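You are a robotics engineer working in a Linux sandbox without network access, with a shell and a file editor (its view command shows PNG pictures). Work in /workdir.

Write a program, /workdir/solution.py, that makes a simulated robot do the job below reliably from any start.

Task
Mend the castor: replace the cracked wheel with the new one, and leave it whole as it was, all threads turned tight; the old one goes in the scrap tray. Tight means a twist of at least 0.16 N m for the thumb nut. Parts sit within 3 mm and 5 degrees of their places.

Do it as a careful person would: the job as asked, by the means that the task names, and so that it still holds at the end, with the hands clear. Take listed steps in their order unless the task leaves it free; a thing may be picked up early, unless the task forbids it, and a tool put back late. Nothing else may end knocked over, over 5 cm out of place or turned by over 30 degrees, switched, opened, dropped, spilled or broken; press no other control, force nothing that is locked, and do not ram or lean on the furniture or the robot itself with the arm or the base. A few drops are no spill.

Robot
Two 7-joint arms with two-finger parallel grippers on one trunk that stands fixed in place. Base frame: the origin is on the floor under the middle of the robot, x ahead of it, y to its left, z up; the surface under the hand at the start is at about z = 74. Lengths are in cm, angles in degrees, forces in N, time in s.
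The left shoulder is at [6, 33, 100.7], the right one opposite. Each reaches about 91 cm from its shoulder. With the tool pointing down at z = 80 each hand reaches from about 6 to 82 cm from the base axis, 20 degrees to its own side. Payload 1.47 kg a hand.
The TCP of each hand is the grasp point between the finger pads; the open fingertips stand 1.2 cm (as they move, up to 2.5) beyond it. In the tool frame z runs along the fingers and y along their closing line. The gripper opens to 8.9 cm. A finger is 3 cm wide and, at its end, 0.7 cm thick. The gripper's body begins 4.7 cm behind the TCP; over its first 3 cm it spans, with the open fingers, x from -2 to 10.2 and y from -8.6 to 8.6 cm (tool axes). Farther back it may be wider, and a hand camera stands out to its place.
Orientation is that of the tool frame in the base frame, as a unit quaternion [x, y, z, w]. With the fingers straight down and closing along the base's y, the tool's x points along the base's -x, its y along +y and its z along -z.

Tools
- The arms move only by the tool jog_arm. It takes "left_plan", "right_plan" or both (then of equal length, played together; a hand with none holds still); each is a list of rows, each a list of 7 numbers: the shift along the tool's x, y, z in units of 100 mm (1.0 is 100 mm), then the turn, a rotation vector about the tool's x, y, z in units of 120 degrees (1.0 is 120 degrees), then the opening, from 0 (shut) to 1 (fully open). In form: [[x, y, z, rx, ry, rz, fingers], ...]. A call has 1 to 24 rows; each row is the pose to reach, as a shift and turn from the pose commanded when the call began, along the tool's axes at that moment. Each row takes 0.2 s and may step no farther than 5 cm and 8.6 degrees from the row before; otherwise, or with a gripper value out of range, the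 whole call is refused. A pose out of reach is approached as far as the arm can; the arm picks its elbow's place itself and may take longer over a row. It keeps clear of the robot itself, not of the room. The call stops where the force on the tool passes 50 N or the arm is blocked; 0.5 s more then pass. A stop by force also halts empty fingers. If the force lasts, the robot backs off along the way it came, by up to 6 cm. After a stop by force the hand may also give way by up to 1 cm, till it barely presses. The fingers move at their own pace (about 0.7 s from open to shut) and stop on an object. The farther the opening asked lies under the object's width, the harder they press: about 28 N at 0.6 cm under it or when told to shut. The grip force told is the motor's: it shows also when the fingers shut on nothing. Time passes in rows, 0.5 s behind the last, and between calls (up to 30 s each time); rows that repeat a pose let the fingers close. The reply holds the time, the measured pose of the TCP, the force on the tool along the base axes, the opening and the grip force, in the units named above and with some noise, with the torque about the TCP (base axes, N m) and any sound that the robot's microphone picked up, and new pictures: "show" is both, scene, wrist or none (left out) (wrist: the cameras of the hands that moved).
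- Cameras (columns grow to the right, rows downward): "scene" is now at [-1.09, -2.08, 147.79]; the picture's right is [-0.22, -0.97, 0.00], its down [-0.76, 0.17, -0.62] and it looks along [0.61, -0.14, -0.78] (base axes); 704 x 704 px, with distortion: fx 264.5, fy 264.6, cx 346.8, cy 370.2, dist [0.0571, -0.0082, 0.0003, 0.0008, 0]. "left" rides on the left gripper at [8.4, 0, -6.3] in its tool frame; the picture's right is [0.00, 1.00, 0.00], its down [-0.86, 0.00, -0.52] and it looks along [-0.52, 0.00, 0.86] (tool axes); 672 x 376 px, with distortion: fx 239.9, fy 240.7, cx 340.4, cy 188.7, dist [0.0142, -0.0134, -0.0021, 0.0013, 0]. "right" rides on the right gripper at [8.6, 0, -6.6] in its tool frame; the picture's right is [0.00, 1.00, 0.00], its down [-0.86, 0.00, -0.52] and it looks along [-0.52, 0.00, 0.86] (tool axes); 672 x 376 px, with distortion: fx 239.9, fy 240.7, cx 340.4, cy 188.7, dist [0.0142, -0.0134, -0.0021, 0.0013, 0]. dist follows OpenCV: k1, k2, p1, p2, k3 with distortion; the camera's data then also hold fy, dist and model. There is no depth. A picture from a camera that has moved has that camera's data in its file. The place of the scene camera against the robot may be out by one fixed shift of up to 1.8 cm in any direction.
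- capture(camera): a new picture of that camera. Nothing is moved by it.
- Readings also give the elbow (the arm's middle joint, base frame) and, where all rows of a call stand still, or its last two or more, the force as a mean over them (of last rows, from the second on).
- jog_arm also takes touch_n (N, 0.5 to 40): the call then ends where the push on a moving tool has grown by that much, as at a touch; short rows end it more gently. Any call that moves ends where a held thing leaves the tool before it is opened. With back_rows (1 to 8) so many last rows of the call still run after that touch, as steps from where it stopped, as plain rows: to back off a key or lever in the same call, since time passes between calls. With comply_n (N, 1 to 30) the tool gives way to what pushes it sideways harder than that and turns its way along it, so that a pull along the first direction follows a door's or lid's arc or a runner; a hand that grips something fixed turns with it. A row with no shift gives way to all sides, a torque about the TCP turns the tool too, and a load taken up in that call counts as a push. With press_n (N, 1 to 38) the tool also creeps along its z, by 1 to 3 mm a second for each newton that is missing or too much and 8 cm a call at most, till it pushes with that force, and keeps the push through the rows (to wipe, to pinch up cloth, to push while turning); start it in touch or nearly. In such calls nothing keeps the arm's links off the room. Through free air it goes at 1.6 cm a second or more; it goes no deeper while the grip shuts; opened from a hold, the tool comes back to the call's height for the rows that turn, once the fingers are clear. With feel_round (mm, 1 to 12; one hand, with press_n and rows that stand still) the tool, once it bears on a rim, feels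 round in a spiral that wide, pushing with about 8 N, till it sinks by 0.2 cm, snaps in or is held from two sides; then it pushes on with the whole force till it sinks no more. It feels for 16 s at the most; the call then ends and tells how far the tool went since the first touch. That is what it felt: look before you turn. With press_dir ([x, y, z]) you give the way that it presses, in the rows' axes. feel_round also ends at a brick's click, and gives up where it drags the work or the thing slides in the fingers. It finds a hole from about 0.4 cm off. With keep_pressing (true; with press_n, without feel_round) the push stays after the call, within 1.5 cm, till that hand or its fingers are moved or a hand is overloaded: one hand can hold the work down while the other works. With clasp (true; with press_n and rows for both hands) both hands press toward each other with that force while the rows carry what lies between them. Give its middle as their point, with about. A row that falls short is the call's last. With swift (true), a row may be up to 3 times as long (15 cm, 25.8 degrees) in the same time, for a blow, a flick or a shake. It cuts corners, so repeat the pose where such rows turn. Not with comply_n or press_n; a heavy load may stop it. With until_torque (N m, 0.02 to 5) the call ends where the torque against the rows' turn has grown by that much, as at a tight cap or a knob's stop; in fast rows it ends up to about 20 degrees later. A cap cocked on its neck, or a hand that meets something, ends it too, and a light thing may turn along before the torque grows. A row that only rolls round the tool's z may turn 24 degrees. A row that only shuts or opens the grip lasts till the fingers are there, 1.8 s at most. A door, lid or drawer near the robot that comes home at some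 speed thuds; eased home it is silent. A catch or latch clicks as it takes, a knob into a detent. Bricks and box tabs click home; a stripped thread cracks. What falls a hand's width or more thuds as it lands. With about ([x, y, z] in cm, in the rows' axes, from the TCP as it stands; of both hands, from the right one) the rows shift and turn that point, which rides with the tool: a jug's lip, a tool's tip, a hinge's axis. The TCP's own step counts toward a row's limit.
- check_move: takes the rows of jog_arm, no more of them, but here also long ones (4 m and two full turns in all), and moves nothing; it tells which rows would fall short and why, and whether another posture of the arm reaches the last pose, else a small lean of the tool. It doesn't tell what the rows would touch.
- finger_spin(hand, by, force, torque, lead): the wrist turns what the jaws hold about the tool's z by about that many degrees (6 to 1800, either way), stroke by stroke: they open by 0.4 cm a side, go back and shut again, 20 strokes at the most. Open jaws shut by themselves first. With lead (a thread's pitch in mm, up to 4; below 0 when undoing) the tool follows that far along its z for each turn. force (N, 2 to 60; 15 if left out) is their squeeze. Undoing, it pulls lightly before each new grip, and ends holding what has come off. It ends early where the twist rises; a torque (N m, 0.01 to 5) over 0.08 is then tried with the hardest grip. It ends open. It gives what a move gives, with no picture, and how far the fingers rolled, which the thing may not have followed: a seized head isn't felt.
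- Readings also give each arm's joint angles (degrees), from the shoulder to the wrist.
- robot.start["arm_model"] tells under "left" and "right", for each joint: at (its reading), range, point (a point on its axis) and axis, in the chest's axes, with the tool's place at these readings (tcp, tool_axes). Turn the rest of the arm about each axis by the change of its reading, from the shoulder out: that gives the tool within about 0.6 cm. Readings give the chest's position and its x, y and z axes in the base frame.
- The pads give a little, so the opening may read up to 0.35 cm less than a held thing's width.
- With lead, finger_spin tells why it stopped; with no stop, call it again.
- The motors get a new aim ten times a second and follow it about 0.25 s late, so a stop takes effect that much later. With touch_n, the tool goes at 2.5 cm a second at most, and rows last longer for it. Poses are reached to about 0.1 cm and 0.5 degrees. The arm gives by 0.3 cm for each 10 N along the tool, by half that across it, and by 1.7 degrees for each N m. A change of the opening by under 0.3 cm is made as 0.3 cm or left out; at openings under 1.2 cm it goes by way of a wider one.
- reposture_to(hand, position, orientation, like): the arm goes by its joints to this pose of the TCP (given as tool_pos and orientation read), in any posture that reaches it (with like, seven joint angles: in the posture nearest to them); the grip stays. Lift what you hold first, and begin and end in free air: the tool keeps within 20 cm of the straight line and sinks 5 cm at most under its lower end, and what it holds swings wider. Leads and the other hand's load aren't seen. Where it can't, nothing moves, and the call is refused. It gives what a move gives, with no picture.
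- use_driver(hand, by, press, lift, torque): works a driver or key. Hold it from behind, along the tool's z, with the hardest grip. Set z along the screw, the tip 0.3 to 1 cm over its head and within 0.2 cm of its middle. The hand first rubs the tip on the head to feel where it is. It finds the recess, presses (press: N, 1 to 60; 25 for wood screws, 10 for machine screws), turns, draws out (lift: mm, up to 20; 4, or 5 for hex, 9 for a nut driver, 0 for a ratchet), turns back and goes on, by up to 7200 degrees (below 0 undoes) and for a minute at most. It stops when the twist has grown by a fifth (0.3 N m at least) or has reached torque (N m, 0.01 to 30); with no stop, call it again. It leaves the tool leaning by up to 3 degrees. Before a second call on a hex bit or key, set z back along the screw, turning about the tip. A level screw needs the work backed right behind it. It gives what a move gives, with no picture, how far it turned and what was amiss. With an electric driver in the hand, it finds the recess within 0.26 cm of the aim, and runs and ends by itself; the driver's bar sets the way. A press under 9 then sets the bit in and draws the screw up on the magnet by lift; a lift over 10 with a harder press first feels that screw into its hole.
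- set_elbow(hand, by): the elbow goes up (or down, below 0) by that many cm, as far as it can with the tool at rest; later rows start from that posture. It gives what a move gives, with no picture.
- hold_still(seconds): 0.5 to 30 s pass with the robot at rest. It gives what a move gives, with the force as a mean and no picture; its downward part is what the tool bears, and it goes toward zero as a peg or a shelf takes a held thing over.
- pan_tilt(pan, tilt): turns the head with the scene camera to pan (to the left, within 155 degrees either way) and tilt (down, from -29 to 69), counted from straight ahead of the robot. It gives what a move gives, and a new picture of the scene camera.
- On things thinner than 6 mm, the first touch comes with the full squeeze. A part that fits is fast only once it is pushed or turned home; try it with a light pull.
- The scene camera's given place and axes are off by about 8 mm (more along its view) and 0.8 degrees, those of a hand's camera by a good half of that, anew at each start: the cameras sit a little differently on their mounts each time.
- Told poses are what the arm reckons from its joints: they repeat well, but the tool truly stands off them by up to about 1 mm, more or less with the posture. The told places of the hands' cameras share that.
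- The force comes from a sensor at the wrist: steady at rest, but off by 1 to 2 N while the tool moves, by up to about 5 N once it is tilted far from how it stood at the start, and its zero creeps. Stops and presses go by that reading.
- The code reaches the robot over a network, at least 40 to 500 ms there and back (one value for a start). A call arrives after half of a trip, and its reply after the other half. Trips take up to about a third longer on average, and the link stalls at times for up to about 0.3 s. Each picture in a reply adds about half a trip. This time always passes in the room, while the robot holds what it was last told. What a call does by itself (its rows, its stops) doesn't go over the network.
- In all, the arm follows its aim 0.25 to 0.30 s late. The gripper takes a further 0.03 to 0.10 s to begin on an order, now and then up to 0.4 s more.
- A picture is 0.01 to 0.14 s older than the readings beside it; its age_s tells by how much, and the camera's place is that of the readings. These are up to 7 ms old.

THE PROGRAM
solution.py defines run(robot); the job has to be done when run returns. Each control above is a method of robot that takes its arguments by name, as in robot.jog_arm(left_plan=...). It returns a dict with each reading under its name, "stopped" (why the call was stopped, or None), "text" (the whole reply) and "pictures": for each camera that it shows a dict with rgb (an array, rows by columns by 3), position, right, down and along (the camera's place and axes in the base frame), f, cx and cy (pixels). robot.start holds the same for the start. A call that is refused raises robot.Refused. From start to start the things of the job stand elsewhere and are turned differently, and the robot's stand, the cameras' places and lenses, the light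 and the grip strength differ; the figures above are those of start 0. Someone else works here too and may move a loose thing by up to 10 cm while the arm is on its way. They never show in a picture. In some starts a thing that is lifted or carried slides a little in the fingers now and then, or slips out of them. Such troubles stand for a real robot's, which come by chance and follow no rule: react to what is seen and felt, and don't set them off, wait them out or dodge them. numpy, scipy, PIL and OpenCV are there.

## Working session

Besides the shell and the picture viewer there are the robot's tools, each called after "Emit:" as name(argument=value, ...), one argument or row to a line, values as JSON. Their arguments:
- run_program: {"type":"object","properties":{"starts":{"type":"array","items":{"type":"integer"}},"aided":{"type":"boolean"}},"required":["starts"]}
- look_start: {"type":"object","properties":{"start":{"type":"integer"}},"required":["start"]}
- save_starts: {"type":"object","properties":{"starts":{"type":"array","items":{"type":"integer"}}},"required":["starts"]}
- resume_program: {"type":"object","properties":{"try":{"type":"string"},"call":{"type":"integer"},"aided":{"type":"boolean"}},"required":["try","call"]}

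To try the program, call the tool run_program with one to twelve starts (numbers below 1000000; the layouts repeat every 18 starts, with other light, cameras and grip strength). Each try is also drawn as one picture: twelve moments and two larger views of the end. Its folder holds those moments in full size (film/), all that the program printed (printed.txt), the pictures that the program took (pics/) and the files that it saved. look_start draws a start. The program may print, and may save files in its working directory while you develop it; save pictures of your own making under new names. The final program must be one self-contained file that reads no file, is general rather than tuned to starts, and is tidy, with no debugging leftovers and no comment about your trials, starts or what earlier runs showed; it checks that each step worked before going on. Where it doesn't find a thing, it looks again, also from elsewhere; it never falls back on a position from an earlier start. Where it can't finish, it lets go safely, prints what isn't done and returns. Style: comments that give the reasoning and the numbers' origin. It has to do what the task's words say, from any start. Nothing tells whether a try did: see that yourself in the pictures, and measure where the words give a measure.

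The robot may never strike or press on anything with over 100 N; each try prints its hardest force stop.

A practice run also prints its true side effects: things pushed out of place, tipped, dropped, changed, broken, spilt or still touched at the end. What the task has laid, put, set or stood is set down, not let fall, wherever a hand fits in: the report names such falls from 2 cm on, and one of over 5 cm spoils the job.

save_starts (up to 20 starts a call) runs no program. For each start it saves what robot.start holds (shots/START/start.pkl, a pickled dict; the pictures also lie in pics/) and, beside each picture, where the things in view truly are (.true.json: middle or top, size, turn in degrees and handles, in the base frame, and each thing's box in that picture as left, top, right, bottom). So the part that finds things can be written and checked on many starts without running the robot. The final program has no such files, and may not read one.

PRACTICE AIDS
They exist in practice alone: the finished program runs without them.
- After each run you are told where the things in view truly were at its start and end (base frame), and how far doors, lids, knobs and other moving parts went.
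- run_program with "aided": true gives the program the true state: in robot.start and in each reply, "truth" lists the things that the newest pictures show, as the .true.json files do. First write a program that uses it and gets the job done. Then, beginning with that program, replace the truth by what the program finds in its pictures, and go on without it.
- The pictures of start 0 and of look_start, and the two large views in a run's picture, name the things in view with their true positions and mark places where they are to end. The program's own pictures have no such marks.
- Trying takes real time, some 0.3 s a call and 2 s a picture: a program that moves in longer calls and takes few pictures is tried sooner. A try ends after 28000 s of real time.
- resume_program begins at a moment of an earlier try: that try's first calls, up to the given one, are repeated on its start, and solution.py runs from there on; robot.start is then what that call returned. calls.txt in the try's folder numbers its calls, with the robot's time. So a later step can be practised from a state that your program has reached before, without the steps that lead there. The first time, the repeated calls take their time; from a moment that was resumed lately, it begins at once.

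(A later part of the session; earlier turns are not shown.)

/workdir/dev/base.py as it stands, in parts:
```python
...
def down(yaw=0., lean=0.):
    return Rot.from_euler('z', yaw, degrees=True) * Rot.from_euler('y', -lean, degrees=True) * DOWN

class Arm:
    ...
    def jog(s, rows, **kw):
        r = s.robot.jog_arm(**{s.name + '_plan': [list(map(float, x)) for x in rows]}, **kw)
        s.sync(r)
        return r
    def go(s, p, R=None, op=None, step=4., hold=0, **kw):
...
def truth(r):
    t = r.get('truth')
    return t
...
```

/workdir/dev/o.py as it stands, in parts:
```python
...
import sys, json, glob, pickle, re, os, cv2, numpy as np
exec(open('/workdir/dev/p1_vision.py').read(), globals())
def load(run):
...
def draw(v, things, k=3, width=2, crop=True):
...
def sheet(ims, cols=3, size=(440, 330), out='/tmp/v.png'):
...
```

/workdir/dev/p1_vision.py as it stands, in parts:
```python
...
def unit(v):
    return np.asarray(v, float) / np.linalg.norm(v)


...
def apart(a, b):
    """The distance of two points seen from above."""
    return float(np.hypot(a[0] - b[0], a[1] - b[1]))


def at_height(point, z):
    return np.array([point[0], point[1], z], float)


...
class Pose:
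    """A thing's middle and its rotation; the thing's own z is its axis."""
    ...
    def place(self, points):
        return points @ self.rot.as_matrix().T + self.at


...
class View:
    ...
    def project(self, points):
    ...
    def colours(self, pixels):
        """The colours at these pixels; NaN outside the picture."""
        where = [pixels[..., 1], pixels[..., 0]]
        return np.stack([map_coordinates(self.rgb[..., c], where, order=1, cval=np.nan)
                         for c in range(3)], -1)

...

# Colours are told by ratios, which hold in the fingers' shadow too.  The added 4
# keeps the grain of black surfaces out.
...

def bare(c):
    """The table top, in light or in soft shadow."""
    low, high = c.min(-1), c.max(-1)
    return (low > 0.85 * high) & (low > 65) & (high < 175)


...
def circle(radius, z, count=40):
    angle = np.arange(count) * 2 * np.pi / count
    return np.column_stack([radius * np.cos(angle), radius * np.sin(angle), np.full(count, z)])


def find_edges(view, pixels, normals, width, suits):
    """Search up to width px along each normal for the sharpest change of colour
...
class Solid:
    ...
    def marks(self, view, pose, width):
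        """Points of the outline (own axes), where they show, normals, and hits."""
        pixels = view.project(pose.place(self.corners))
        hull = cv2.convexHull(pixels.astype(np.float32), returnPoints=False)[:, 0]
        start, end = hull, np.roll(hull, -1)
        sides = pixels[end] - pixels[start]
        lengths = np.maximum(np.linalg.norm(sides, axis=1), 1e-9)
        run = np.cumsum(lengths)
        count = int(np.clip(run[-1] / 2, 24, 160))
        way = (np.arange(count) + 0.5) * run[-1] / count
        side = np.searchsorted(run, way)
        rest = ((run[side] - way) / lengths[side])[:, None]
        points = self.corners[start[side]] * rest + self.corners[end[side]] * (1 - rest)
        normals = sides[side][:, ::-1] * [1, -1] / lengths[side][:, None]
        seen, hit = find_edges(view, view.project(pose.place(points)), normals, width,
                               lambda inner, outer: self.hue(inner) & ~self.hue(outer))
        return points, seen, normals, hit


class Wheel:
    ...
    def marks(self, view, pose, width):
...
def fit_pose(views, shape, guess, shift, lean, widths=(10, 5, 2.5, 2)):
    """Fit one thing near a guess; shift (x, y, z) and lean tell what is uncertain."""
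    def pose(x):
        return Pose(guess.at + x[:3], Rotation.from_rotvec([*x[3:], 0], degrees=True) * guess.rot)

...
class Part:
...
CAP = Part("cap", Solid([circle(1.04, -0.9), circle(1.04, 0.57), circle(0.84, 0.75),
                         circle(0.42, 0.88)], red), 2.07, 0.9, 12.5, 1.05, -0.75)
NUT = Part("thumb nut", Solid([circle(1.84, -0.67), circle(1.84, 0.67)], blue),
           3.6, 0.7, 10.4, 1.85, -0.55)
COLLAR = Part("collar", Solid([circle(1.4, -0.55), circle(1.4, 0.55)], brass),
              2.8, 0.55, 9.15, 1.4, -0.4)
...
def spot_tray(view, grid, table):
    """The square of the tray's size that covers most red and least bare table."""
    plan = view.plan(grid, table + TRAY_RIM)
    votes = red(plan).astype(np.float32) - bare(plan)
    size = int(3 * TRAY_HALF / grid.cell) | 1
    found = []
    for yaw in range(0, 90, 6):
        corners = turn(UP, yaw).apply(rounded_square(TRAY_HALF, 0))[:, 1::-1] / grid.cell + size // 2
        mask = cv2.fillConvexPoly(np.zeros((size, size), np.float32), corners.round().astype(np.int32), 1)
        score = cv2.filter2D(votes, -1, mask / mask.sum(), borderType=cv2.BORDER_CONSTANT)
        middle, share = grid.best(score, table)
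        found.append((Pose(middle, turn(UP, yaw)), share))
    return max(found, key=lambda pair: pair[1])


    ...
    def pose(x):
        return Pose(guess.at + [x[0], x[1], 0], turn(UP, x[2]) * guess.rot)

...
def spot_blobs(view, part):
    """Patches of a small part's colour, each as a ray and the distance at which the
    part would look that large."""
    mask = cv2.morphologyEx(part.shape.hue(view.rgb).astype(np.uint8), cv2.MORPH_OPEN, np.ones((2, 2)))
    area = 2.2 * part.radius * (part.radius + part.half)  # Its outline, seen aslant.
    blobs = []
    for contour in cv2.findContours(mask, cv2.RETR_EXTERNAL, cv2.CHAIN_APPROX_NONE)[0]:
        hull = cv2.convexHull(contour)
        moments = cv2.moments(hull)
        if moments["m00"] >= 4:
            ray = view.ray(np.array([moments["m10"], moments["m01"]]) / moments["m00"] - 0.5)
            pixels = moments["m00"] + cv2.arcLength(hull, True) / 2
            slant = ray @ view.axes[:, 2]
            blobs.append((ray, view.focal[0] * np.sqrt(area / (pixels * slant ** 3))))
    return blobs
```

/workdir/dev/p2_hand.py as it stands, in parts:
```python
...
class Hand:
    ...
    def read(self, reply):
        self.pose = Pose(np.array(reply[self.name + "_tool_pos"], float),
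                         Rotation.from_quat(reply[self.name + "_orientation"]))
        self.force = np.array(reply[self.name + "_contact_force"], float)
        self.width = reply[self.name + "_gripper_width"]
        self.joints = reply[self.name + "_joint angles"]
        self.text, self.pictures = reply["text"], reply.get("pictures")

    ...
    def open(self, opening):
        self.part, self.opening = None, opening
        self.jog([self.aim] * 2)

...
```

```bash
cd /workdir; grep -h HOLD runs/013_start*/log.txt; grep -h CAL runs/013_start*/log.txt; cut -c1-330 runs/013_start3/log.txt | sed -n '/put_on(collar)/,/SNAG/p' | head -70
```

```text
HOLD 30 cap ok=True in hand [-0.05, 0.0, 1.73] est Pose([66.07, 10.03, 86.51],tilt 0.1) err [0.07, 0.03, 0.01] true tilt 0
HOLD 35 cap ok=True in hand [-0.22, -0.0, 1.93] est Pose([48.07, 18.14, 78.79],tilt 0.1) err [0.07, 0.24, -0.21] true tilt 0
HOLD 53 thumb nut ok=True in hand [0.01, 0.0, 1.81] est Pose([65.95, 10.02, 86.13],tilt 0.3) err [-0.05, 0.02, 0.33] true tilt 1
HOLD 59 thumb nut ok=True in hand [-0.08, -0.0, 1.88] est Pose([42.12, 22.09, 78.58],tilt 0.7) err [0.02, -0.01, 0.18] true tilt 1
HOLD 74 collar ok=False in hand [-0.0, 0.0, 2.06] est Pose([66.11, 10.0, 83.16],tilt 0.0) err [0.01, 0.0, -0.04] true tilt 0
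HOLD 79 collar ok=True in hand [-0.0, 0.0, 2.15] est Pose([50.58, 24.45, 78.44],tilt 0.2) err [0.08, 0.05, -0.06] true tilt 0
HOLD 97 cracked wheel ok=True in hand [-0.06, 0.0, 3.17] est Pose([66.01, 10.03, 80.72],tilt 0.2) err [0.01, 0.03, 0.02] true tilt 0
HOLD 101 cracked wheel ok=True in hand [-0.06, 0.0, 3.17] est Pose([42.61, -0.47, 79.84],tilt 0.2) err [0.11, 0.03, 0.04] true tilt 0
HOLD 30 cap ok=True in hand [0.01, 0.0, 1.74] est Pose([61.02, -5.03, 86.48],tilt 0.0) err [0.02, -0.03, -0.02] true tilt 0
HOLD 35 cap ok=True in hand [-0.06, -0.0, 1.8] est Pose([43.08, -13.07, 78.78],tilt 0.7) err [0.08, -0.07, -0.12] true tilt 0
HOLD 53 thumb nut ok=True in hand [-0.08, -0.0, 1.85] est Pose([61.18, -5.01, 85.86],tilt 1.0) err [0.18, -0.01, -0.04] true tilt 1
HOLD 59 thumb nut ok=True in hand [-0.1, 0.0, 1.86] est Pose([40.51, -5.99, 78.66],tilt 0.1) err [0.11, -0.09, -0.04] true tilt 2
HOLD 74 collar ok=True in hand [0.01, 0.0, 2.01] est Pose([61.04, -5.02, 83.14],tilt 0.0) err [0.04, -0.02, 0.04] true tilt 0
HOLD 79 collar ok=True in hand [0.03, 0.0, 2.0] est Pose([35.94, -13.03, 78.58],tilt 1.2) err [0.04, -0.03, -0.02] true tilt 0
HOLD 94 cracked wheel ok=True in hand [0.02, -0.0, 3.28] est Pose([61.05, -5.01, 80.69],tilt 0.0) err [0.05, -0.01, -0.01] true tilt 0
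HOLD 100 cracked wheel ok=True in hand [0.03, -0.0, 3.28] est Pose([47.82, -34.14, 80.86],tilt 0.2) err [0.02, 0.06, -0.04] true tilt 0
HOLD 121 new wheel ok=True in hand [-0.02, 0.0, 3.26] est Pose([60.07, 16.4, 75.86],tilt 0.0) err [-0.03, 0.0, -0.04] true tilt 0
HOLD 126 new wheel ok=True in hand [-0.02, -0.0, 3.26] est Pose([38.07, 8.47, 79.92],tilt 0.1) err [-0.03, -0.03, 0.02] true tilt 0
HOLD 141 new wheel ok=True in hand [-0.09, 0.0, 3.26] est Pose([38.08, 8.45, 75.86],tilt 0.2) err [0.08, -0.05, -0.04] true tilt 0
HOLD 146 new wheel ok=True in hand [-0.09, 0.0, 3.26] est Pose([60.99, -5.1, 89.51],tilt 0.3) err [-0.01, -0.0, -0.09] true tilt 0
HOLD 162 collar ok=True in hand [0.01, -0.0, 2.09] est Pose([36.05, -13.03, 74.51],tilt 0.0) err [0.05, -0.03, -0.09] true tilt 0
HOLD 167 collar ok=True in hand [0.01, -0.0, 2.09] est Pose([61.09, -5.08, 88.1],tilt 0.1) err [-0.01, 0.02, -0.1] true tilt 0
CAL left [-0.73, -3.86, -10.71, -0.37, 0.96, -0.15] table 74.00 axle [66.05, 10.02, 80.63]
CAL left [-0.76, -3.83, -10.76, -0.36, 1.05, -0.25] table 73.98 axle [66.05, 10.03, 80.63]
CAL right [0.22, -4.4, -9.5, -0.58, -0.24, 0.32] table 74.00 axle [61.03, -5.02, 80.82]
CAL right [0.22, -4.48, -9.37, -0.59, -0.25, 0.34] table 73.96 axle [61.04, -5.02, 80.82]
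CAL left [0.42, -3.8, -9.97, -0.35, 0.33, 0.19] table 73.96 axle [60.68, -4.61, 80.82]
> put_on(collar)
> pick(right, collar)
> locate(right, collar)
  155 474.1 jog_arm r  p[60.93, -4.94, 92.5] F[0.0, -0.2, -0.1] w8.9 g0.0 J[10, 32, 23, 82, -13, 68, -82] 
  156 476.4 jog_arm r  p[36.0, -13.07, 92.74] F[0.2, -0.2, 0.1] w8.9 g0.2 J[7, -20, 26, 142, 10, 57, -99] 
  157 478.0 jog_arm r  p[36.04, -13.08, 86.47] F[-0.1, -0.3, -0.1] w8.9 g0.1 J[6, -13, 27, 148, 8, 45, -97] 
  158 478.9 jog_arm r {'show': 'wrist'} p[36.04, -13.1, 86.47] F[0.1, -0.3, -0.2] w8.9 g0.0 J[6, -13, 27, 148, 8, 45, -97] 
      T new wheel [61.0, -5.0, 80.7] 0; brass col [36.1, -13.0, 74.5] 0; thumb nut [40.5, -5.8, 74.7] 0; axle cap [43.0, -13.0, 74.9] 0; cracked w [48.0, -34.1, 76.3] 0
> sight(collar, [36.04, -13.02, 74.51])
< fit = ([-0.07, 0.03, -0.0, -0.0, -0.0], 0.95)
< sight = Pose([36.08, -13.0, 74.51],tilt 0.0)
< locate = Pose([36.08, -13.0, 74.51],tilt 0.0)
> reach_for(right, collar, Pose([36.08, -13.0, 74.51],tilt 0.0))
  159 480.7 jog_arm r  p[36.0, -12.99, 78.58] F[-0.1, -0.4, -0.1] w4.61 g0.1 J[5, 1, 29, 151, -1, 28, -89] 
  160 483.1 jog_arm r {'touch_n': 3.0} p[36.06, -13.03, 76.6] F[-0.1, -0.2, 0.0] w4.61 g0.1 J[5, 5, 28, 151, -6, 24, -86] 
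  161 484.8 jog_arm r  p[36.06, -13.03, 76.6] F[-0.2, -0.3, 0.1] w2.75 g28.0 J[5, 5, 28, 151, -6, 24, -86] 
> check_hold(right)
  162 485.8 jog_arm r {'show': 'wrist'} p[36.06, -13.03, 76.6] F[-0.2, -0.3, 0.1] w2.75 g27.8 J[5, 5, 28, 151, -6, 24, -86] 
      T new wheel [61.0, -5.0, 80.7] 0; brass col [36.0, -13.0, 74.6] 0; thumb nut [40.5, -5.8, 74.7] 0; axle cap [43.0, -13.0, 74.9] 0; cracked w [48.0, -34.1, 76.3] 0
< fit = ([-0.02, 0.0, -0.0, -0.95], 0.69)
< check_hold = True
HOLD 162 collar ok=True in hand [0.01, -0.0, 2.09] est Pose([36.05, -13.03, 74.51],tilt 0.0) err [0.05, -0.03, -0.09] true tilt 0
  163 487.4 jog_arm r  p[36.05, -13.0, 78.1] F[-0.1, -0.3, -0.8] w2.75 g28.2 J[5, 2, 29, 151, -2, 27, -88] 
> thread_on(right, collar)
  164 488.9 jog_arm r  p[36.03, -13.02, 92.74] F[0.2, -0.1, -0.6] w2.75 g27.8 J[7, -20, 25, 142, 10, 57, -98] 
  165 491.9 jog_arm r  p[61.04, -5.01, 92.9] F[-0.1, -0.3, -0.5] w2.75 g28.1 J[10, 33, 23, 80, -13, 70, -83] 
  166 494.0 jog_arm r  p[61.11, -5.09, 90.17] F[0.0, -0.1, -0.5] w2.75 g27.9 J[10, 34, 22, 83, -14, 66, -82] 
> check_hold(right)
  167 495.0 jog_arm r {'show': 'wrist'} p[61.1, -5.09, 90.19] F[-0.1, -0.3, -0.5] w2.75 g27.8 J[10, 34, 22, 83, -14, 66, -82] 
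      T new wheel [61.0, -5.0, 80.7] 0; brass col [61.1, -5.1, 88.2] 0; thumb nut [40.5, -5.8, 74.7] 0; axle cap [43.0, -13.0, 74.9] 0; cracked w [48.0, -34.1, 76.3] 0
< fit = ([-0.01, -0.0, -0.0, -1.06], 0.82)
< check_hold = True
HOLD 167 collar ok=True in hand [0.01, -0.0, 2.09] est Pose([61.09, -5.08, 88.1],tilt 0.1) err [-0.01, 0.02, -0.1] true tilt 0
  168 496.6 jog_arm r  p[61.1, -5.09, 90.19] F[-0.1, -0.2, -0.5] w2.75 g28.0 J[10, 34, 22, 83, -14, 66, -82] 
  169 500.1 jog_arm r {'touch_n': 3.0} p[61.08, -5.09, 88.62] F[-0.3, -0.1, -0.4] w2.75 g28.2 J[9, 35, 24, 84, -15, 64, -81] 
  170 502.7 jog_arm r {'touch_n': 5} p[61.09, -5.05, 85.82] F[-0.5, 0.0, -0.6] w2.75 g27.8 J[9, 37, 24, 86, -16, 60, -80] 
  171 504.5 jog_arm r {'press_n': 8} p[61.08, -5.04, 85.17] F[-5.1, -2.9, 9.4] w2.75 g27.3 J[9, 38, 24, 87, -16, 59, -80] 
  172 506.3 jog_arm r  p[61.08, -5.05, 85.18] F[-0.1, -0.4, -0.2] w4.54 g0.1 J[9, 38, 24, 87, -16, 59, -80] 
  173 507.7 jog_arm r  p[61.12, -5.1, 89.85] F[-0.2, -0.5, -0.3] w4.54 g0.0 J[8, 35, 25, 84, -15, 65, -81] 
!! 173 t=507.7 SNAG in put_on: the right hand didn't get to [61. -5. 90.]
> put_on(collar)
> search(collar)
  182 518.8 capture scene ['taken']
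      T new wheel [61.0, -5.0, 80.7] 0; brass col [61.0, -5.0, 83.1] 0; thumb nut [40.5, -5.8, 74.7] 0; axle cap [43.0, -13.0, 74.9] 0; cracked w [48.0, -34.1, 76.3] 0
< search = Pose([67.99, -6.14, 74.51],tilt 0.0)
> pick(right, collar)
> locate(right, collar)
  183 522.8 jog_arm r  p[68.09, -6.3, 92.72] F[0.3, -0.4, 0.5] w8.9 g0.2 J[13, 48, 20, 54, -15, 80, -83] 
  184 524.4 jog_arm r  p[67.98, -6.15, 86.34] F[0.1, -0.3, -0.1] w8.83 g0.2 J[12, 49, 20, 64, -16, 69, -82] 
  185 525.3 jog_arm r {'show': 'wrist'} p[67.98, -6.14, 86.35] F[0.1, -0.4, -0.1] w8.83 g0.2 J[12, 49, 20, 64, -16, 69, -82] 
      T new wheel [61.0, -5.0, 80.7] 0; brass col [61.0, -5.0, 83.1] 0; thumb nut [40.5, -5.8, 74.7] 0; axle cap [43.0, -13.0, 74.9] 0; cracked w [48.0, -34.1, 76.3] 0
> sight(collar, [67.99, -6.14, 74.51])
!! 185 t=525.3 SNAG in locate: the collar isn't where it was
> put_on(collar)
> search(collar)
  194 535.6 capture scene ['taken']
      T new wheel [61.0, -5.0, 80.7] 0; brass col [61.0, -5.0, 83.1] 0; thumb nut [40.5, -5.8, 74.7] 0; axle cap [43.0, -13.0, 74.9] 0; cracked w [48.0, -34.1, 76.3] 0
< search = Pose([67.97, -6.1, 74.51],tilt 0.0)
> pick(right, collar)
> locate(right, collar)
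  195 539.6 jog_arm r  p[68.01, -6.16, 92.72] F[0.0, -0.4, 0.1] w8.83 g0.0 J[13, 48, 20, 55, -15, 79, -84] 
  196 541.8 jog_arm r  p[68.01, -6.15, 86.4] F[-0.1, -0.3, 0.0] w8.83 g0.1 J[12, 50, 20, 62, -16, 70, -83] 
  197 542.7 jog_arm r {'show': 'wrist'} p[68.01, -6.15, 86.39] F[-0.1, -0.3, 0.0] w8.83 g0.1 J[12, 50, 20, 62, -16, 70, -83] 
      T new wheel [61.0, -5.0, 80.7] 0; brass col [61.0, -5.0, 83.1] 0; thumb nut [40.5, -5.8, 74.7] 0; axle cap [43.0, -13.0, 74.9] 0; cracked w [48.0, -34.1, 76.3] 0
> sight(collar, [67.97, -6.1, 74.51])
!! 197 t=542.7 SNAG in locate: the collar isn't where it was
> put_on(collar)
> search(collar)
  206 553.0 capture scene ['taken']
      T new wheel [61.0, -5.0, 80.7] 0; brass col [61.0, -5.0, 83.1] 0; thumb nut [40.5, -5.8, 74.7] 0; axle cap [43.0, -13.0, 74.9] 0; cracked w [48.0, -34.1, 76.3] 0
```

```bash
cd /workdir; cut -c1-200 runs/013_start3/log.txt | grep -E "^  (14[7-9]|15[0-4]|17[0-8]) "; cut -c1-200 runs/012_start3/log.txt | grep -E "^  (13[2-7]) "; cat > /tmp/a.py <<'E'
exec(open('/workdir/dev/o.py').read())
V=load('runs/013_start1')
ims=[]
for n,part,nm in ((30,CAP,'axle cap'),(35,CAP,'axle cap'),(53,NUT,'thumb nut'),(59,NUT,'thumb nut'),(74,COLLAR,'brass collar'),(79,COLLAR,'brass collar')):
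    v=V[n]; at=np.array(v.truth[nm]['centre'])+[.05,.03,0]; p,s=fit_pose([v],part.shape,Pose(at),(.1,.1,.1),0.01,(3,2)); print(n,(p.at-at).round(2),s)
    ims.append((draw(v,[(part.shape,p)],k=4),n))
sheet(ims,size=(520,420))
E
python3 /tmp/a.py
```

```text
  147 456.4 jog_arm r  p[60.98, -4.93, 92.73] F[-0.1, -0.2, -2.0] w3.52 g27.6 J[10, 32, 23, 81, -13, 69, -82] 
  148 460.2 jog_arm r {'touch_n': 3.0} p[61.0, -4.95, 91.17] F[0.0, -0.1, -2.0] w3.52 g27.1 J[10, 33, 22, 83, -13, 66, -82] 
  149 464.6 jog_arm r {'touch_n': 5} p[60.94, -4.95, 84.48] F[0.1, -0.2, -1.9] w3.52 g28.1 J[10, 37, 21, 88, -15, 58, -81] 
  150 466.4 jog_arm r {'press_n': 8} p[61.01, -4.88, 83.89] F[-3.0, -2.5, 7.3] w3.52 g28.1 J[11, 38, 21, 88, -15, 57, -81] 
  151 468.6 jog_arm r  p[61.01, -4.89, 83.9] F[0.1, -0.3, 0.0] w5.38 g0.0 J[11, 38, 21, 88, -15, 57, -81] 
  152 470.4 jog_arm r  p[60.97, -4.95, 89.92] F[0.1, -0.3, -0.1] w5.38 g0.0 J[10, 34, 22, 84, -14, 65, -82] 
  153 471.9 jog_arm r  p[60.98, -4.95, 89.94] F[0.0, -0.4, -0.1] w8.9 g0.0 J[10, 34, 22, 84, -13, 65, -82] 
  154 472.9 jog_arm r {'show': 'wrist'} p[60.97, -4.95, 89.93] F[-0.1, -0.4, -0.2] w8.9 g0.0 J[10, 34, 22, 84, -13, 65, -82] 
  170 502.7 jog_arm r {'touch_n': 5} p[61.09, -5.05, 85.82] F[-0.5, 0.0, -0.6] w2.75 g27.8 J[9, 37, 24, 86, -16, 60, -80] 
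  171 504.5 jog_arm r {'press_n': 8} p[61.08, -5.04, 85.17] F[-5.1, -2.9, 9.4] w2.75 g27.3 J[9, 38, 24, 87, -16, 59, -80] 
  172 506.3 jog_arm r  p[61.08, -5.05, 85.18] F[-0.1, -0.4, -0.2] w4.54 g0.1 J[9, 38, 24, 87, -16, 59, -80] 
  173 507.7 jog_arm r  p[61.12, -5.1, 89.85] F[-0.2, -0.5, -0.3] w4.54 g0.0 J[8, 35, 25, 84, -15, 65, -81] 
  174 508.7 jog_arm r {'show': 'wrist'} p[61.1, -5.1, 89.85] F[-0.1, -0.2, -0.1] w4.54 g0.0 J[9, 35, 25, 84, -15, 65, -81] 
  175 510.2 jog_arm r  p[61.1, -5.1, 89.85] F[-0.2, -0.3, -0.1] w6.56 g0.1 J[9, 35, 25, 84, -15, 65, -81] 
  176 511.9 jog_arm r  p[61.03, -5.13, 92.5] F[0.0, -0.3, 0.0] w6.56 g0.1 J[9, 33, 25, 81, -14, 69, -82] 
  177 513.3 jog_arm r  p[61.03, -5.13, 92.51] F[-0.1, -0.3, 0.0] w8.83 g0.0 J[9, 33, 25, 81, -14, 69, -82] 
  178 514.3 jog_arm r {'show': 'wrist'} p[61.03, -5.13, 92.51] F[-0.1, -0.2, 0.0] w8.83 g0.1 J[9, 33, 25, 81, -14, 69, -82] 
  132 437.1 jog_arm r {'touch_n': 5} p[61.08, -4.96, 84.49] F[0.0, -0.1, -1.9] w3.58 g27.9 J[-114, -50, 125, 85, 43, 68, -164] 
  133 438.8 jog_arm r {'press_n': 8} p[61.08, -4.96, 83.95] F[-4.9, -1.8, 7.8] w3.58 g27.8 J[-114, -51, 125, 85, 44, 67, -164] 
  134 441.1 jog_arm r  p[61.08, -4.96, 83.94] F[0.0, -0.3, -0.2] w5.44 g0.0 J[-114, -51, 125, 85, 44, 67, -164] 
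  135 442.7 jog_arm r  p[61.03, -5.05, 89.94] F[-0.3, -0.5, -0.3] w5.44 g0.1 J[-114, -47, 122, 82, 40, 73, -162] 
  136 443.8 jog_arm r  p[61.08, -5.02, 89.94] F[0.0, -0.2, -0.2] w8.83 g0.1 J[-114, -47, 122, 82, 40, 73, -162] 
  137 444.8 jog_arm r {'show': 'wrist'} p[61.07, -5.02, 89.93] F[-0.1, -0.2, -0.2] w8.83 g0.0 J[-114, -47, 122, 82, 40, 73, -162] 
30 [-0.02 -0.03  0.01] 0.7066666666666667
35 [-0.05  0.05 -0.07] 0.76
53 [-0.07 -0.01  0.1 ] 0.6869565217391305
59 [-0.04 -0.06  0.  ] 0.6260869565217392
74 [-0.03 -0.04 -0.06] 0.4318181818181818
79 [ 0.04  0.   -0.02] 0.5113636363636364
```

View /tmp/v.png

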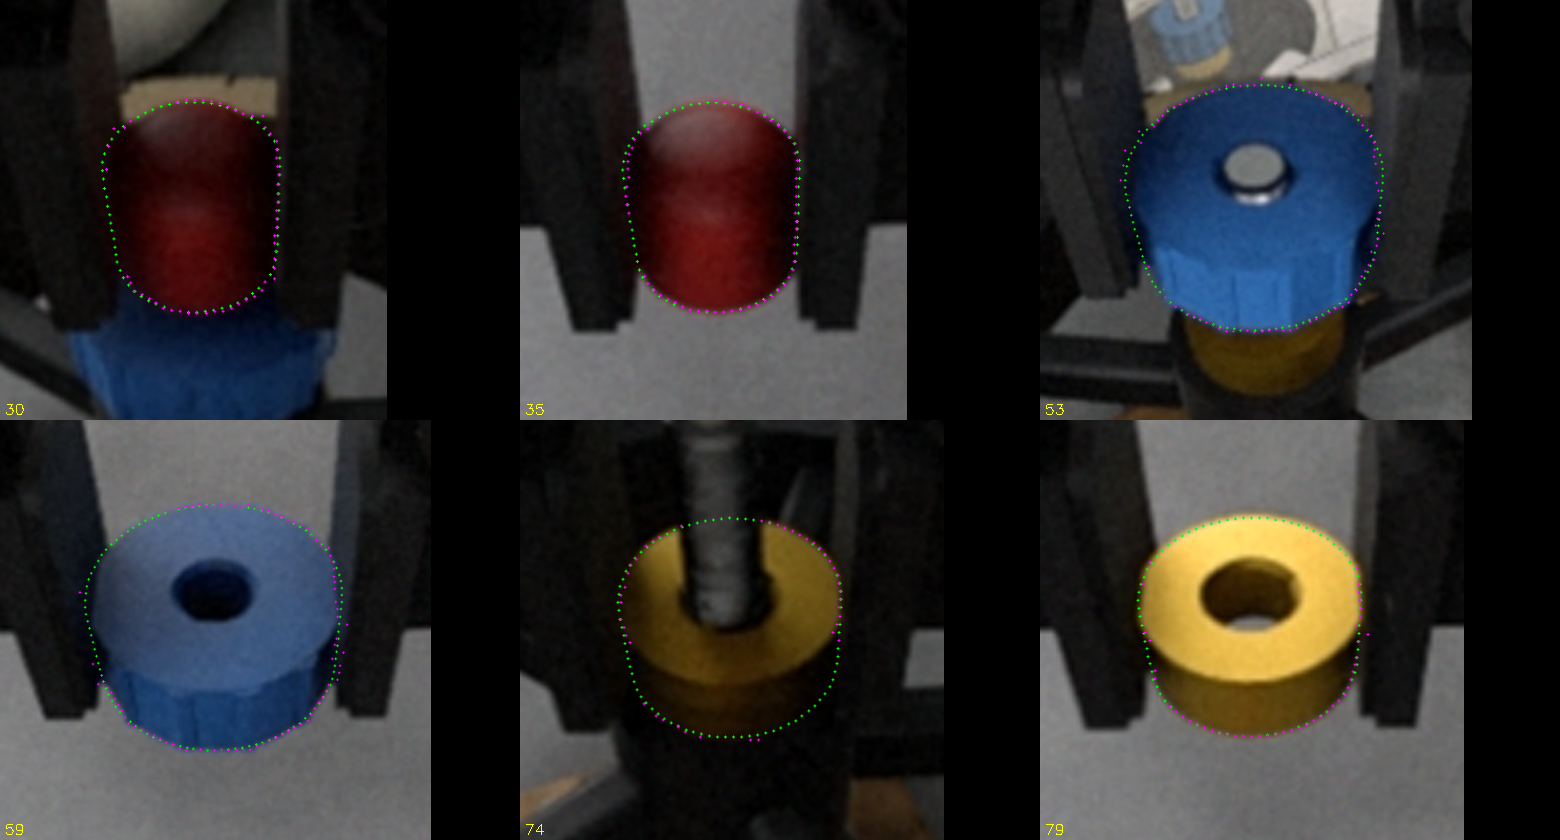

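```bash
cd /workdir; cat dev/base.py > solution.py; cat >> solution.py <<'E'
def run(robot):
    a = Arm(robot, 'left')
    a.go([45, 25, 80], down(80), op=0, hold=2)
    def rel(dz, n=2, **kw):
        r = a.jog([[0, 0, -dz / 10 * (k + 1) / n, 0, 0, 0, a.open] for k in range(n)], **kw)
        ex = [l[:200] for l in r['text'].split('\n') if not l.startswith(('time','left_','right_','chest','head','left joints','right joints'))]
        print(dz, kw, r['time'], a.p[2], r['left_contact_force'][2], r['left_gripper_width'], ex or '')
    for gap in (0.6, 1.5):
        a.go([45, 25, 76.5 + gap], hold=2); rel(0)
        rel(0, 5, press_n=8); rel(0); rel(0.3); rel(0.3); rel(1); rel(1)
    a.go([45, 25, 77.1], hold=2); rel(0)
    rel(0, 5, press_n=20); rel(1); rel(1)
    a.go([45, 25, 77.1], hold=2); rel(0)
    rel(0, 5, press_n=8, press_dir=[0, 0, 1]); a.open = 0.25; rel(0); rel(1); rel(1)
E
```

```text
(no output)
```

Emit:
run_program(
  starts=[3],
  aided=true,
)

```text
start 3: the program ran to its end; ended at 39 s after 28 calls; force stops 0; side effects: none; picture: runs/014_start3/film.png
truly, at the start (base frame, cm): new wheel middle [60.1, 16.4, 75.9], turned -167.0 degrees; brass collar middle [61.0, -5.0, 83.1], turned -90.0 degrees; thumb nut middle [61.0, -5.0, 84.4], turned -90.0 degrees; axle cap middle [61.0, -5.0, 86.5], turned -90.0 degrees; cracked wheel middle [61.0, -5.0, 80.7], turned -90.0 degrees; scrap tray top [47.9, -34.2, 74.4], turned -115.0 degrees; scrap tray middle [47.9, -34.2, 75.5], turned -115.0 degrees
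truly, at the end (base frame, cm): new wheel middle [60.1, 16.4, 75.9], turned -167.0 degrees; brass collar middle [61.0, -5.0, 83.1], turned -90.0 degrees; thumb nut middle [61.0, -5.0, 84.4], turned -90.0 degrees; axle cap middle [61.0, -5.0, 86.5], turned -90.0 degrees; cracked wheel middle [61.0, -5.0, 80.7], turned -90.0 degrees; scrap tray top [47.9, -34.2, 74.4], turned -115.0 degrees; scrap tray middle [47.9, -34.2, 75.5], turned -115.0 degrees
0 {} 5.9 77.2 0.1 0.0 
0 {'press_n': 8} 7.7 76.44 10.3 0.0 
0 {} 8.9 76.44 10.2 0.0 
0.3 {} 10.1 76.44 2.8 0.0 
0.3 {} 11.3 76.66 0.0 0.0 
1 {} 12.4 77.65 -0.1 0.0 
1 {} 13.7 78.69 -0.2 0.0 
0 {} 16.2 78.03 -0.1 0.0 
0 {'press_n': 8} 18.0 76.46 4.2 0.0 
0 {} 19.2 76.46 4.1 0.0 
0.3 {} 20.4 76.63 0.1 0.0 
0.3 {} 21.6 76.93 -0.1 0.0 
1 {} 22.8 77.91 -0.1 0.0 
1 {} 23.9 78.9 0.0 0.0 
0 {} 26.5 77.1 0.0 0.0 
0 {'press_n': 20} 28.3 76.45 20.2 0.0 
1 {} 29.4 76.63 0.0 0.0 
1 {} 30.6 77.64 -0.2 0.0 
0 {} 33.3 77.1 -0.1 0.0 
0 {'press_n': 8, 'press_dir': [0, 0, 1]} 35.1 76.45 10.4 0.0 
0 {} 36.9 76.55 2.4 2.21 
1 {} 38.1 77.1 -0.3 2.21 
1 {} 39.3 78.09 -0.3 2.21
```

```bash
cd /workdir; cat > /tmp/a.py <<'E'
exec(open('/workdir/dev/o.py').read())
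for run in ('runs/013_start1','runs/013_start3','runs/012_start3'):
  V=load(run)
  for n,v in V.items():
    if v.hand not in('left','right'): continue
    for nm,part in (('brass collar',COLLAR),):
        t=v.truth.get(nm)
        if not t or abs(t['centre'][2]-83.1)<.3 and 'thumb nut' in v.truth and v.truth['thumb nut']['centre'][2]>80: continue
        at=np.array(t['centre'])
        if np.linalg.norm(at-v.at)>30: continue
        c=v.colours(v.project(at+circle(1.0,0.55,12))); m=np.nanmedian(c,0)
        d=unit(at_height(v.at-at,0)); s=v.colours(v.project(at+1.4*d[None]))[0]
        print(run[-10:],n,'top',m.round(),(m[1]/m[2]).round(2),(m[1]/m[0]).round(2),'side',s.round(),(s[1]/s[2]).round(2),(s[1]/s[0]).round(2))
V=load('runs/012_start3'); v=V[137]
for p in ((200,160),(170,155),(330,130),(300,150)):
    m=v.rgb[p[1]-2:p[1]+3,p[0]-2:p[0]+3].mean((0,1)); print(p,m.round(),(m[1]/m[2]).round(2),(m[1]/m[0]).round(2))
E
python3 /tmp/a.py 2>/dev/null
```

```text
013_start1 59 top [nan nan nan] nan nan side [nan nan nan] nan nan
013_start1 74 top [79. 57. 16.] 3.44 0.72 side [40. 22.  2.] 11.77 0.56
013_start1 79 top [241. 193.  80.] 2.43 0.8 side [98. 67. 13.] 5.01 0.69
013_start1 82 top [196. 157.  61.] 2.58 0.8 side [60. 45.  9.] 5.09 0.74
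013_start1 86 top [194. 155.  54.] 2.85 0.8 side [60. 46. 24.] 1.93 0.77
013_start1 113 top [nan nan nan] nan nan side [nan nan nan] nan nan
013_start1 114 top [nan nan nan] nan nan side [nan nan nan] nan nan
013_start3 59 top [nan nan nan] nan nan side [nan nan nan] nan nan
013_start3 74 top [60. 41.  7.] 6.15 0.69 side [53. 35.  4.] 8.76 0.67
013_start3 79 top [74. 54. 10.] 5.55 0.72 side [106.  78.  18.] 4.24 0.74
013_start3 99 top [nan nan nan] nan nan side [nan nan nan] nan nan
013_start3 100 top [nan nan nan] nan nan side [nan nan nan] nan nan
013_start3 126 top [nan nan nan] nan nan side [nan nan nan] nan nan
013_start3 141 top [108.  82.  31.] 2.62 0.76 side [92. 68. 15.] 4.54 0.74
013_start3 158 top [138. 106.  28.] 3.8 0.77 side [84. 61. 18.] 3.48 0.73
013_start3 162 top [73. 50.  7.] 6.69 0.68 side [93. 69. 16.] 4.42 0.74
013_start3 167 top [72. 52.  8.] 6.14 0.72 side [115.  87.  20.] 4.35 0.76
013_start3 174 top [106.  78.  17.] 4.58 0.73 side [39. 24.  5.] 5.07 0.62
013_start3 178 top [118.  89.  22.] 4.08 0.76 side [46. 31.  7.] 4.3 0.67
013_start3 185 top [133. 107.  38.] 2.81 0.8 side [25. 16.  2.] 7.12 0.64
013_start3 186 top [128. 107.  36.] 3.01 0.84 side [24. 15.  2.] 7.56 0.63
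013_start3 190 top [145. 125.  53.] 2.34 0.86 side [21. 14.  2.] 9.04 0.67
013_start3 197 top [136. 109.  36.] 3.02 0.8 side [23. 13.  2.] 5.48 0.59
013_start3 198 top [136. 108.  36.] 3.03 0.79 side [23. 14.  2.] 8.63 0.61
013_start3 202 top [149. 133.  53.] 2.52 0.89 side [21. 14.  2.] 6.95 0.66
013_start3 209 top [134. 110.  37.] 3.0 0.82 side [27. 17.  4.] 4.55 0.62
013_start3 210 top [135. 109.  38.] 2.88 0.81 side [24. 14.  1.] 16.28 0.57
013_start3 214 top [153. 132.  54.] 2.44 0.86 side [20. 12.  2.] 7.01 0.6
012_start3 67 top [92. 68. 13.] 5.19 0.74 side [86. 64. 13.] 4.84 0.74
012_start3 85 top [nan nan nan] nan nan side [nan nan nan] nan nan
012_start3 86 top [nan nan nan] nan nan side [nan nan nan] nan nan
012_start3 100 top [nan nan nan] nan nan side [nan nan nan] nan nan
012_start3 102 top [nan nan nan] nan nan side [nan nan nan] nan nan
012_start3 111 top [203. 201. 191.] 1.05 0.99 side [108. 105.  98.] 1.07 0.97
012_start3 121 top [105.  78.  16.] 4.82 0.75 side [67. 46.  8.] 5.84 0.69
012_start3 129 top [nan nan nan] nan nan side [nan nan nan] nan nan
012_start3 137 top [nan nan nan] nan nan side [nan nan nan] nan nan
(200, 160) [99. 70. 42.] 1.66 0.71
(170, 155) [129.  96.  58.] 1.65 0.74
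(330, 130) [59. 39. 21.] 1.85 0.67
(300, 150) [23. 22. 24.] 0.93 0.96
```

```bash
cd /workdir; cat > dev/t2.py <<'E'
exec(open('/workdir/dev/o.py').read())
import sys
rows={}
for run in sys.argv[1:]:
  V=load(run)
  for n,v in V.items():
    if v.hand not in('left','right'): continue
    for nm,part in (('brass collar',COLLAR),('thumb nut',NUT),('axle cap',CAP)):
        t=v.truth.get(nm)
        if not t or t['tilt']>5: continue
        at=np.array(t['centre'])
        if any(o!=nm and o in('thumb nut','axle cap') and apart(v.truth[o]['centre'],at)<1 and v.truth[o]['centre'][2]>at[2] for o in v.truth): continue
        px=v.project(at)
        if np.linalg.norm(at-v.at)>30 or not(40<px[0]<630 and 30<px[1]<346): continue
        held=np.linalg.norm(at-v.tool.at)<3.5 and v.r[v.hand+'_gripper_width']<4
        p,s=fit_pose([v],part.shape,Pose(at+[.2,.2,0]),(1,1,.002),0.01)
        q,s2=fit_pose([v],part.shape,Pose(at+[.2,.2,.2]),(1,1,1),5)
        rows.setdefault((nm,held),[]).append([s,*(p.at-at)[:2],(q.at-at)[2],q.tilt])
for k,r in sorted(rows.items()):
    r=np.array(r); print(k,len(r),'share',np.quantile(r[:,0],[0,.1,.5]).round(2),'mean',r[:,1:].mean(0).round(2),'sd',r[:,1:].std(0).round(2))
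E
python3 dev/t2.py runs/012_start* runs/013_start*
python3 - <<'E'
s=open('/workdir/dev/p1_vision.py').read()
a=s.index("# Colours are told by ratios"); b=s.index("def bare(c):")
s=s[:a]+'''def tint(strong, weak, ratio):
    """How far one channel outweighs another; from 1 on a pixel has the colour.  Ratios
    hold in the fingers' shadow too, and the added 8 keeps the grain of black out."""
    return np.log((strong + 8) / (weak + 8)) / np.log(ratio)


def red(c):
    return tint(c[..., 0], np.maximum(c[..., 2], 2 * c[..., 1] - c[..., 2]), 1.5)


def blue(c):
    return tint(c[..., 2], c[..., 0], 1.45)


def brass(c):
    return tint(c[..., 1], c[..., 2], 1.9)  # Brass has 2.3 or more, the wooden base 1.6.


'''+s[b:]
s=s.replace('''        seen, hit = find_edges(view, view.project(pose.place(points)), normals, width,
                               lambda inner, outer: self.hue(inner) & ~self.hue(outer))
        return points, seen, normals, hit
''','''        seen, hit = find_edges(view, view.project(pose.place(points)), normals, width, self.edge)
        return points, seen, normals, hit

    def edge(self, inner, outer):
        return (self.hue(inner) > 0.7) & (self.hue(outer) < np.minimum(1, self.hue(inner) - 0.4))
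''')
s=s.replace("red(plan).astype(np.float32)","(red(plan) > 1).astype(np.float32)")
s=s.replace("mask = cv2.morphologyEx(part.shape.hue(view.rgb).astype(np.uint8), cv2.MORPH_OPEN, np.ones((2, 2)))","mask = (part.shape.hue(view.rgb) > 1).astype(np.uint8)\n    mask = cv2.morphologyEx(mask, cv2.MORPH_OPEN, np.ones((2, 2)))")
open('/workdir/dev/p1_vision.py','w').write(s)
E
echo; python3 dev/t2.py runs/012_start* runs/013_start*
```

```text
('axle cap', np.False_) 36 share [0.   0.78 0.94] mean [ 0.04  0.03 -0.04  1.22] sd [0.11 0.1  0.16 0.62]
('axle cap', True) 6 share [0.62 0.65 0.7 ] mean [-0.    0.02 -0.1   2.35] sd [0.03 0.03 0.08 1.36]
('brass collar', np.False_) 17 share [0.   0.57 0.63] mean [ 0.05  0.02 -0.13  0.95] sd [0.06 0.1  0.38 0.91]
('brass collar', True) 7 share [0.32 0.44 0.64] mean [ 0.04  0.13 -0.26  3.45] sd [0.08 0.26 0.35 4.52]
('thumb nut', np.False_) 12 share [0.46 0.79 0.96] mean [ 0.02 -0.01 -0.02  1.26] sd [0.05 0.07 0.07 1.4 ]
('thumb nut', True) 6 share [0.63 0.63 0.65] mean [ 0.02 -0.01 -0.08  2.86] sd [0.03 0.04 0.05 0.33]

('axle cap', np.False_) 36 share [0.   0.83 0.95] mean [ 0.04  0.03 -0.04  1.3 ] sd [0.11 0.09 0.16 0.83]
('axle cap', True) 6 share [0.64 0.69 0.75] mean [-0.    0.02 -0.1   2.57] sd [0.03 0.03 0.07 1.36]
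('brass collar', np.False_) 17 share [0.   0.66 0.71] mean [ 0.05  0.02 -0.01  0.73] sd [0.06 0.09 0.23 0.49]
('brass collar', True) 7 share [0.61 0.65 0.79] mean [ 0.01  0.01 -0.08  1.84] sd [0.05 0.05 0.05 0.74]
('thumb nut', np.False_) 12 share [0.46 0.79 0.96] mean [ 0.02 -0.01 -0.03  1.43] sd [0.05 0.07 0.07 1.93]
('thumb nut', True) 6 share [0.62 0.63 0.65] mean [ 0.02 -0.01  0.01  3.01] sd [0.03 0.04 0.23 1.22]
```

```bash
cd /workdir; cat > /tmp/a.py <<'E'
exec(open('/workdir/dev/o.py').read())
D={}
for run in glob.glob('runs/01[23]_start*'):
  for n,v in load(run).items():
    if v.hand not in('left','right'): continue
    for nm,part in (('brass collar',COLLAR),('thumb nut',NUT),('axle cap',CAP)):
        t=v.truth.get(nm)
        if not t or t['tilt']>2: continue
        at=np.array(t['centre']); 
        if at[2]<75.2: at[2]=74+part.half
        if any(o!=nm and o in('thumb nut','axle cap') and apart(v.truth[o]['centre'],at)<1 and v.truth[o]['centre'][2]>at[2] for o in v.truth): continue
        px=v.project(at)
        if np.linalg.norm(at-v.at)>24 or not(40<px[0]<630 and 30<px[1]<346): continue
        p,s=fit_pose([v],part.shape,Pose(at),(1,1,.002),0.01)
        if s>0.55: D.setdefault(part,[]).append((v,p))
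for part,L in D.items():
    # mean signed miss (cm) by place on the outline: own z of the point, and near/far side
    acc={}
    for v,p in L:
        pts,seen,nor,hit=part.shape.marks(v,p,2.5); miss=((seen-v.project(p.place(pts)))*nor).sum(1)*np.linalg.norm(p.at-v.at)/240
        d=unit(at_height(v.at-p.at,0)); ang=np.degrees(np.arccos(np.clip((pts[:,:2]@d[:2])/np.linalg.norm(pts[:,:2],axis=1),-1,1)))
        for a,z,m,h in zip(ang,pts[:,2],miss,hit):
            if h: acc.setdefault((int(a//30)*30,round(z*3)/3),[]).append(m)
    print(part.name,len(L))
    for k in sorted(acc):
        if len(acc[k])>25: print('   ',k[0],round(k[1],2),len(acc[k]),np.median(acc[k]).round(3))
E
python3 /tmp/a.py
```

```text
cap 31
    0 -1.0 306 0.001
    30 -1.0 274 -0.0
    60 -1.0 191 -0.002
    60 -0.67 120 -0.003
    60 -0.33 109 -0.006
    60 0.0 115 -0.003
    60 0.33 113 0.001
    60 0.67 83 -0.009
    90 0.67 228 -0.016
    120 0.67 290 -0.008
    150 0.67 282 0.008
thumb nut 12
    0 -0.67 238 0.005
    30 -0.67 204 -0.008
    60 -0.67 117 -0.001
    60 -0.33 35 0.073
    60 0.0 35 0.075
    60 0.33 31 0.079
    60 0.67 57 -0.018
    90 0.67 145 -0.018
    120 0.67 211 -0.002
    150 0.67 231 0.004
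collar 20
    0 -0.67 257 0.008
    30 -0.67 221 0.004
    60 -0.67 122 -0.015
    60 -0.33 64 -0.043
    60 0.0 76 -0.047
    60 0.33 85 -0.001
    60 0.67 80 0.003
    90 0.67 235 0.007
    120 0.67 257 0.007
    150 0.67 116 0.0
```

```bash
cd /workdir; python3 - <<'E'
import json,glob,numpy as np
for n in range(18):
    T={}
    for f in glob.glob(f'shots/{n}/pics/*.true.json'):
        d=json.load(open(f)); d=d if isinstance(d,list) else d.get('things',d)
        for t in d:
            if 'centre' in t: T[t['name']]=t
    ax=np.array(T['cracked wheel']['centre']); nw=np.array(T['new wheel']['centre']) if 'new wheel' in T else None; tr=np.array(T['scrap tray']['centre']) if 'scrap tray' in T else None
    d=lambda p,s: None if p is None else round(float(np.hypot(p[0]-6,p[1]-33*s)))
    print(n,ax[:2],d(ax,1),d(ax,-1),'| new',None if nw is None else nw[:2],d(nw,1),d(nw,-1),'| tray',None if tr is None else tr[:2],d(tr,1),d(tr,-1),'|',[(k,v['centre']) for k,v in T.items() if k not in('cracked wheel','new wheel','scrap tray','brass collar','thumb nut','axle cap','axle spacer','leaflet')])
E
```

```text
0 [66. -5.] 71 66 | new [47.6 14.4] 46 63 | tray None None None | []
1 [66. 10.] 64 74 | new [67.7 34.4] 62 91 | tray None None None | []
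2 [ 61. -10.] 70 60 | new [62.3 24. ] 57 80 | tray None None None | []
3 [61. -5.] 67 62 | new [60.1 16.4] 57 73 | tray [ 47.9 -34.2] 79 42 | []
4 [61.  0.] 64 64 | new [58. 24.] 53 77 | tray None None None | []
5 [66. -5.] 71 66 | new [64.1 17.9] 60 77 | tray [ 52.8 -32. ] 80 47 | []
6 [66. -5.] 71 66 | new [64.4 33.8] 58 89 | tray [ 63.  -36.2] 90 57 | []
7 [66. 10.] 64 74 | new [61.4 28.7] 56 83 | tray None None None | []
8 [61.  0.] 64 64 | new [66.7 27.9] 61 86 | tray [ 58.6 -36. ] 87 53 | []
9 [61.  0.] 64 64 | new [61.1 28.6] 55 83 | tray [ 51.9 -28.2] 76 46 | []
10 [61.  0.] 64 64 | new [65.4 24.7] 60 83 | tray [ 54.  -33.4] 82 48 | []
11 [71. 10.] 69 78 | new [66.2 28.2] 60 86 | tray [ 59.5 -24.1] 78 54 | []
12 [66.  5.] 66 71 | new [62.4 27.4] 57 83 | tray [ 53.  -23.7] 74 48 | []
13 [61. 10.] 60 70 | new [52.  25.5] 47 74 | tray [ 57.2 -19.5] 73 53 | []
14 [61.  5.] 62 67 | new [55.4 27.7] 50 78 | tray [ 53.7 -29.1] 78 48 | []
15 [71. 10.] 69 78 | new [51.4 25. ] 46 74 | tray None None None | []
16 [66.  5.] 66 71 | new [58.  24.5] 53 78 | tray None None None | []
17 [66.  0.] 68 68 | new [58.3 21.4] 54 75 | tray [ 63.9 -36. ] 90 58 | []
```

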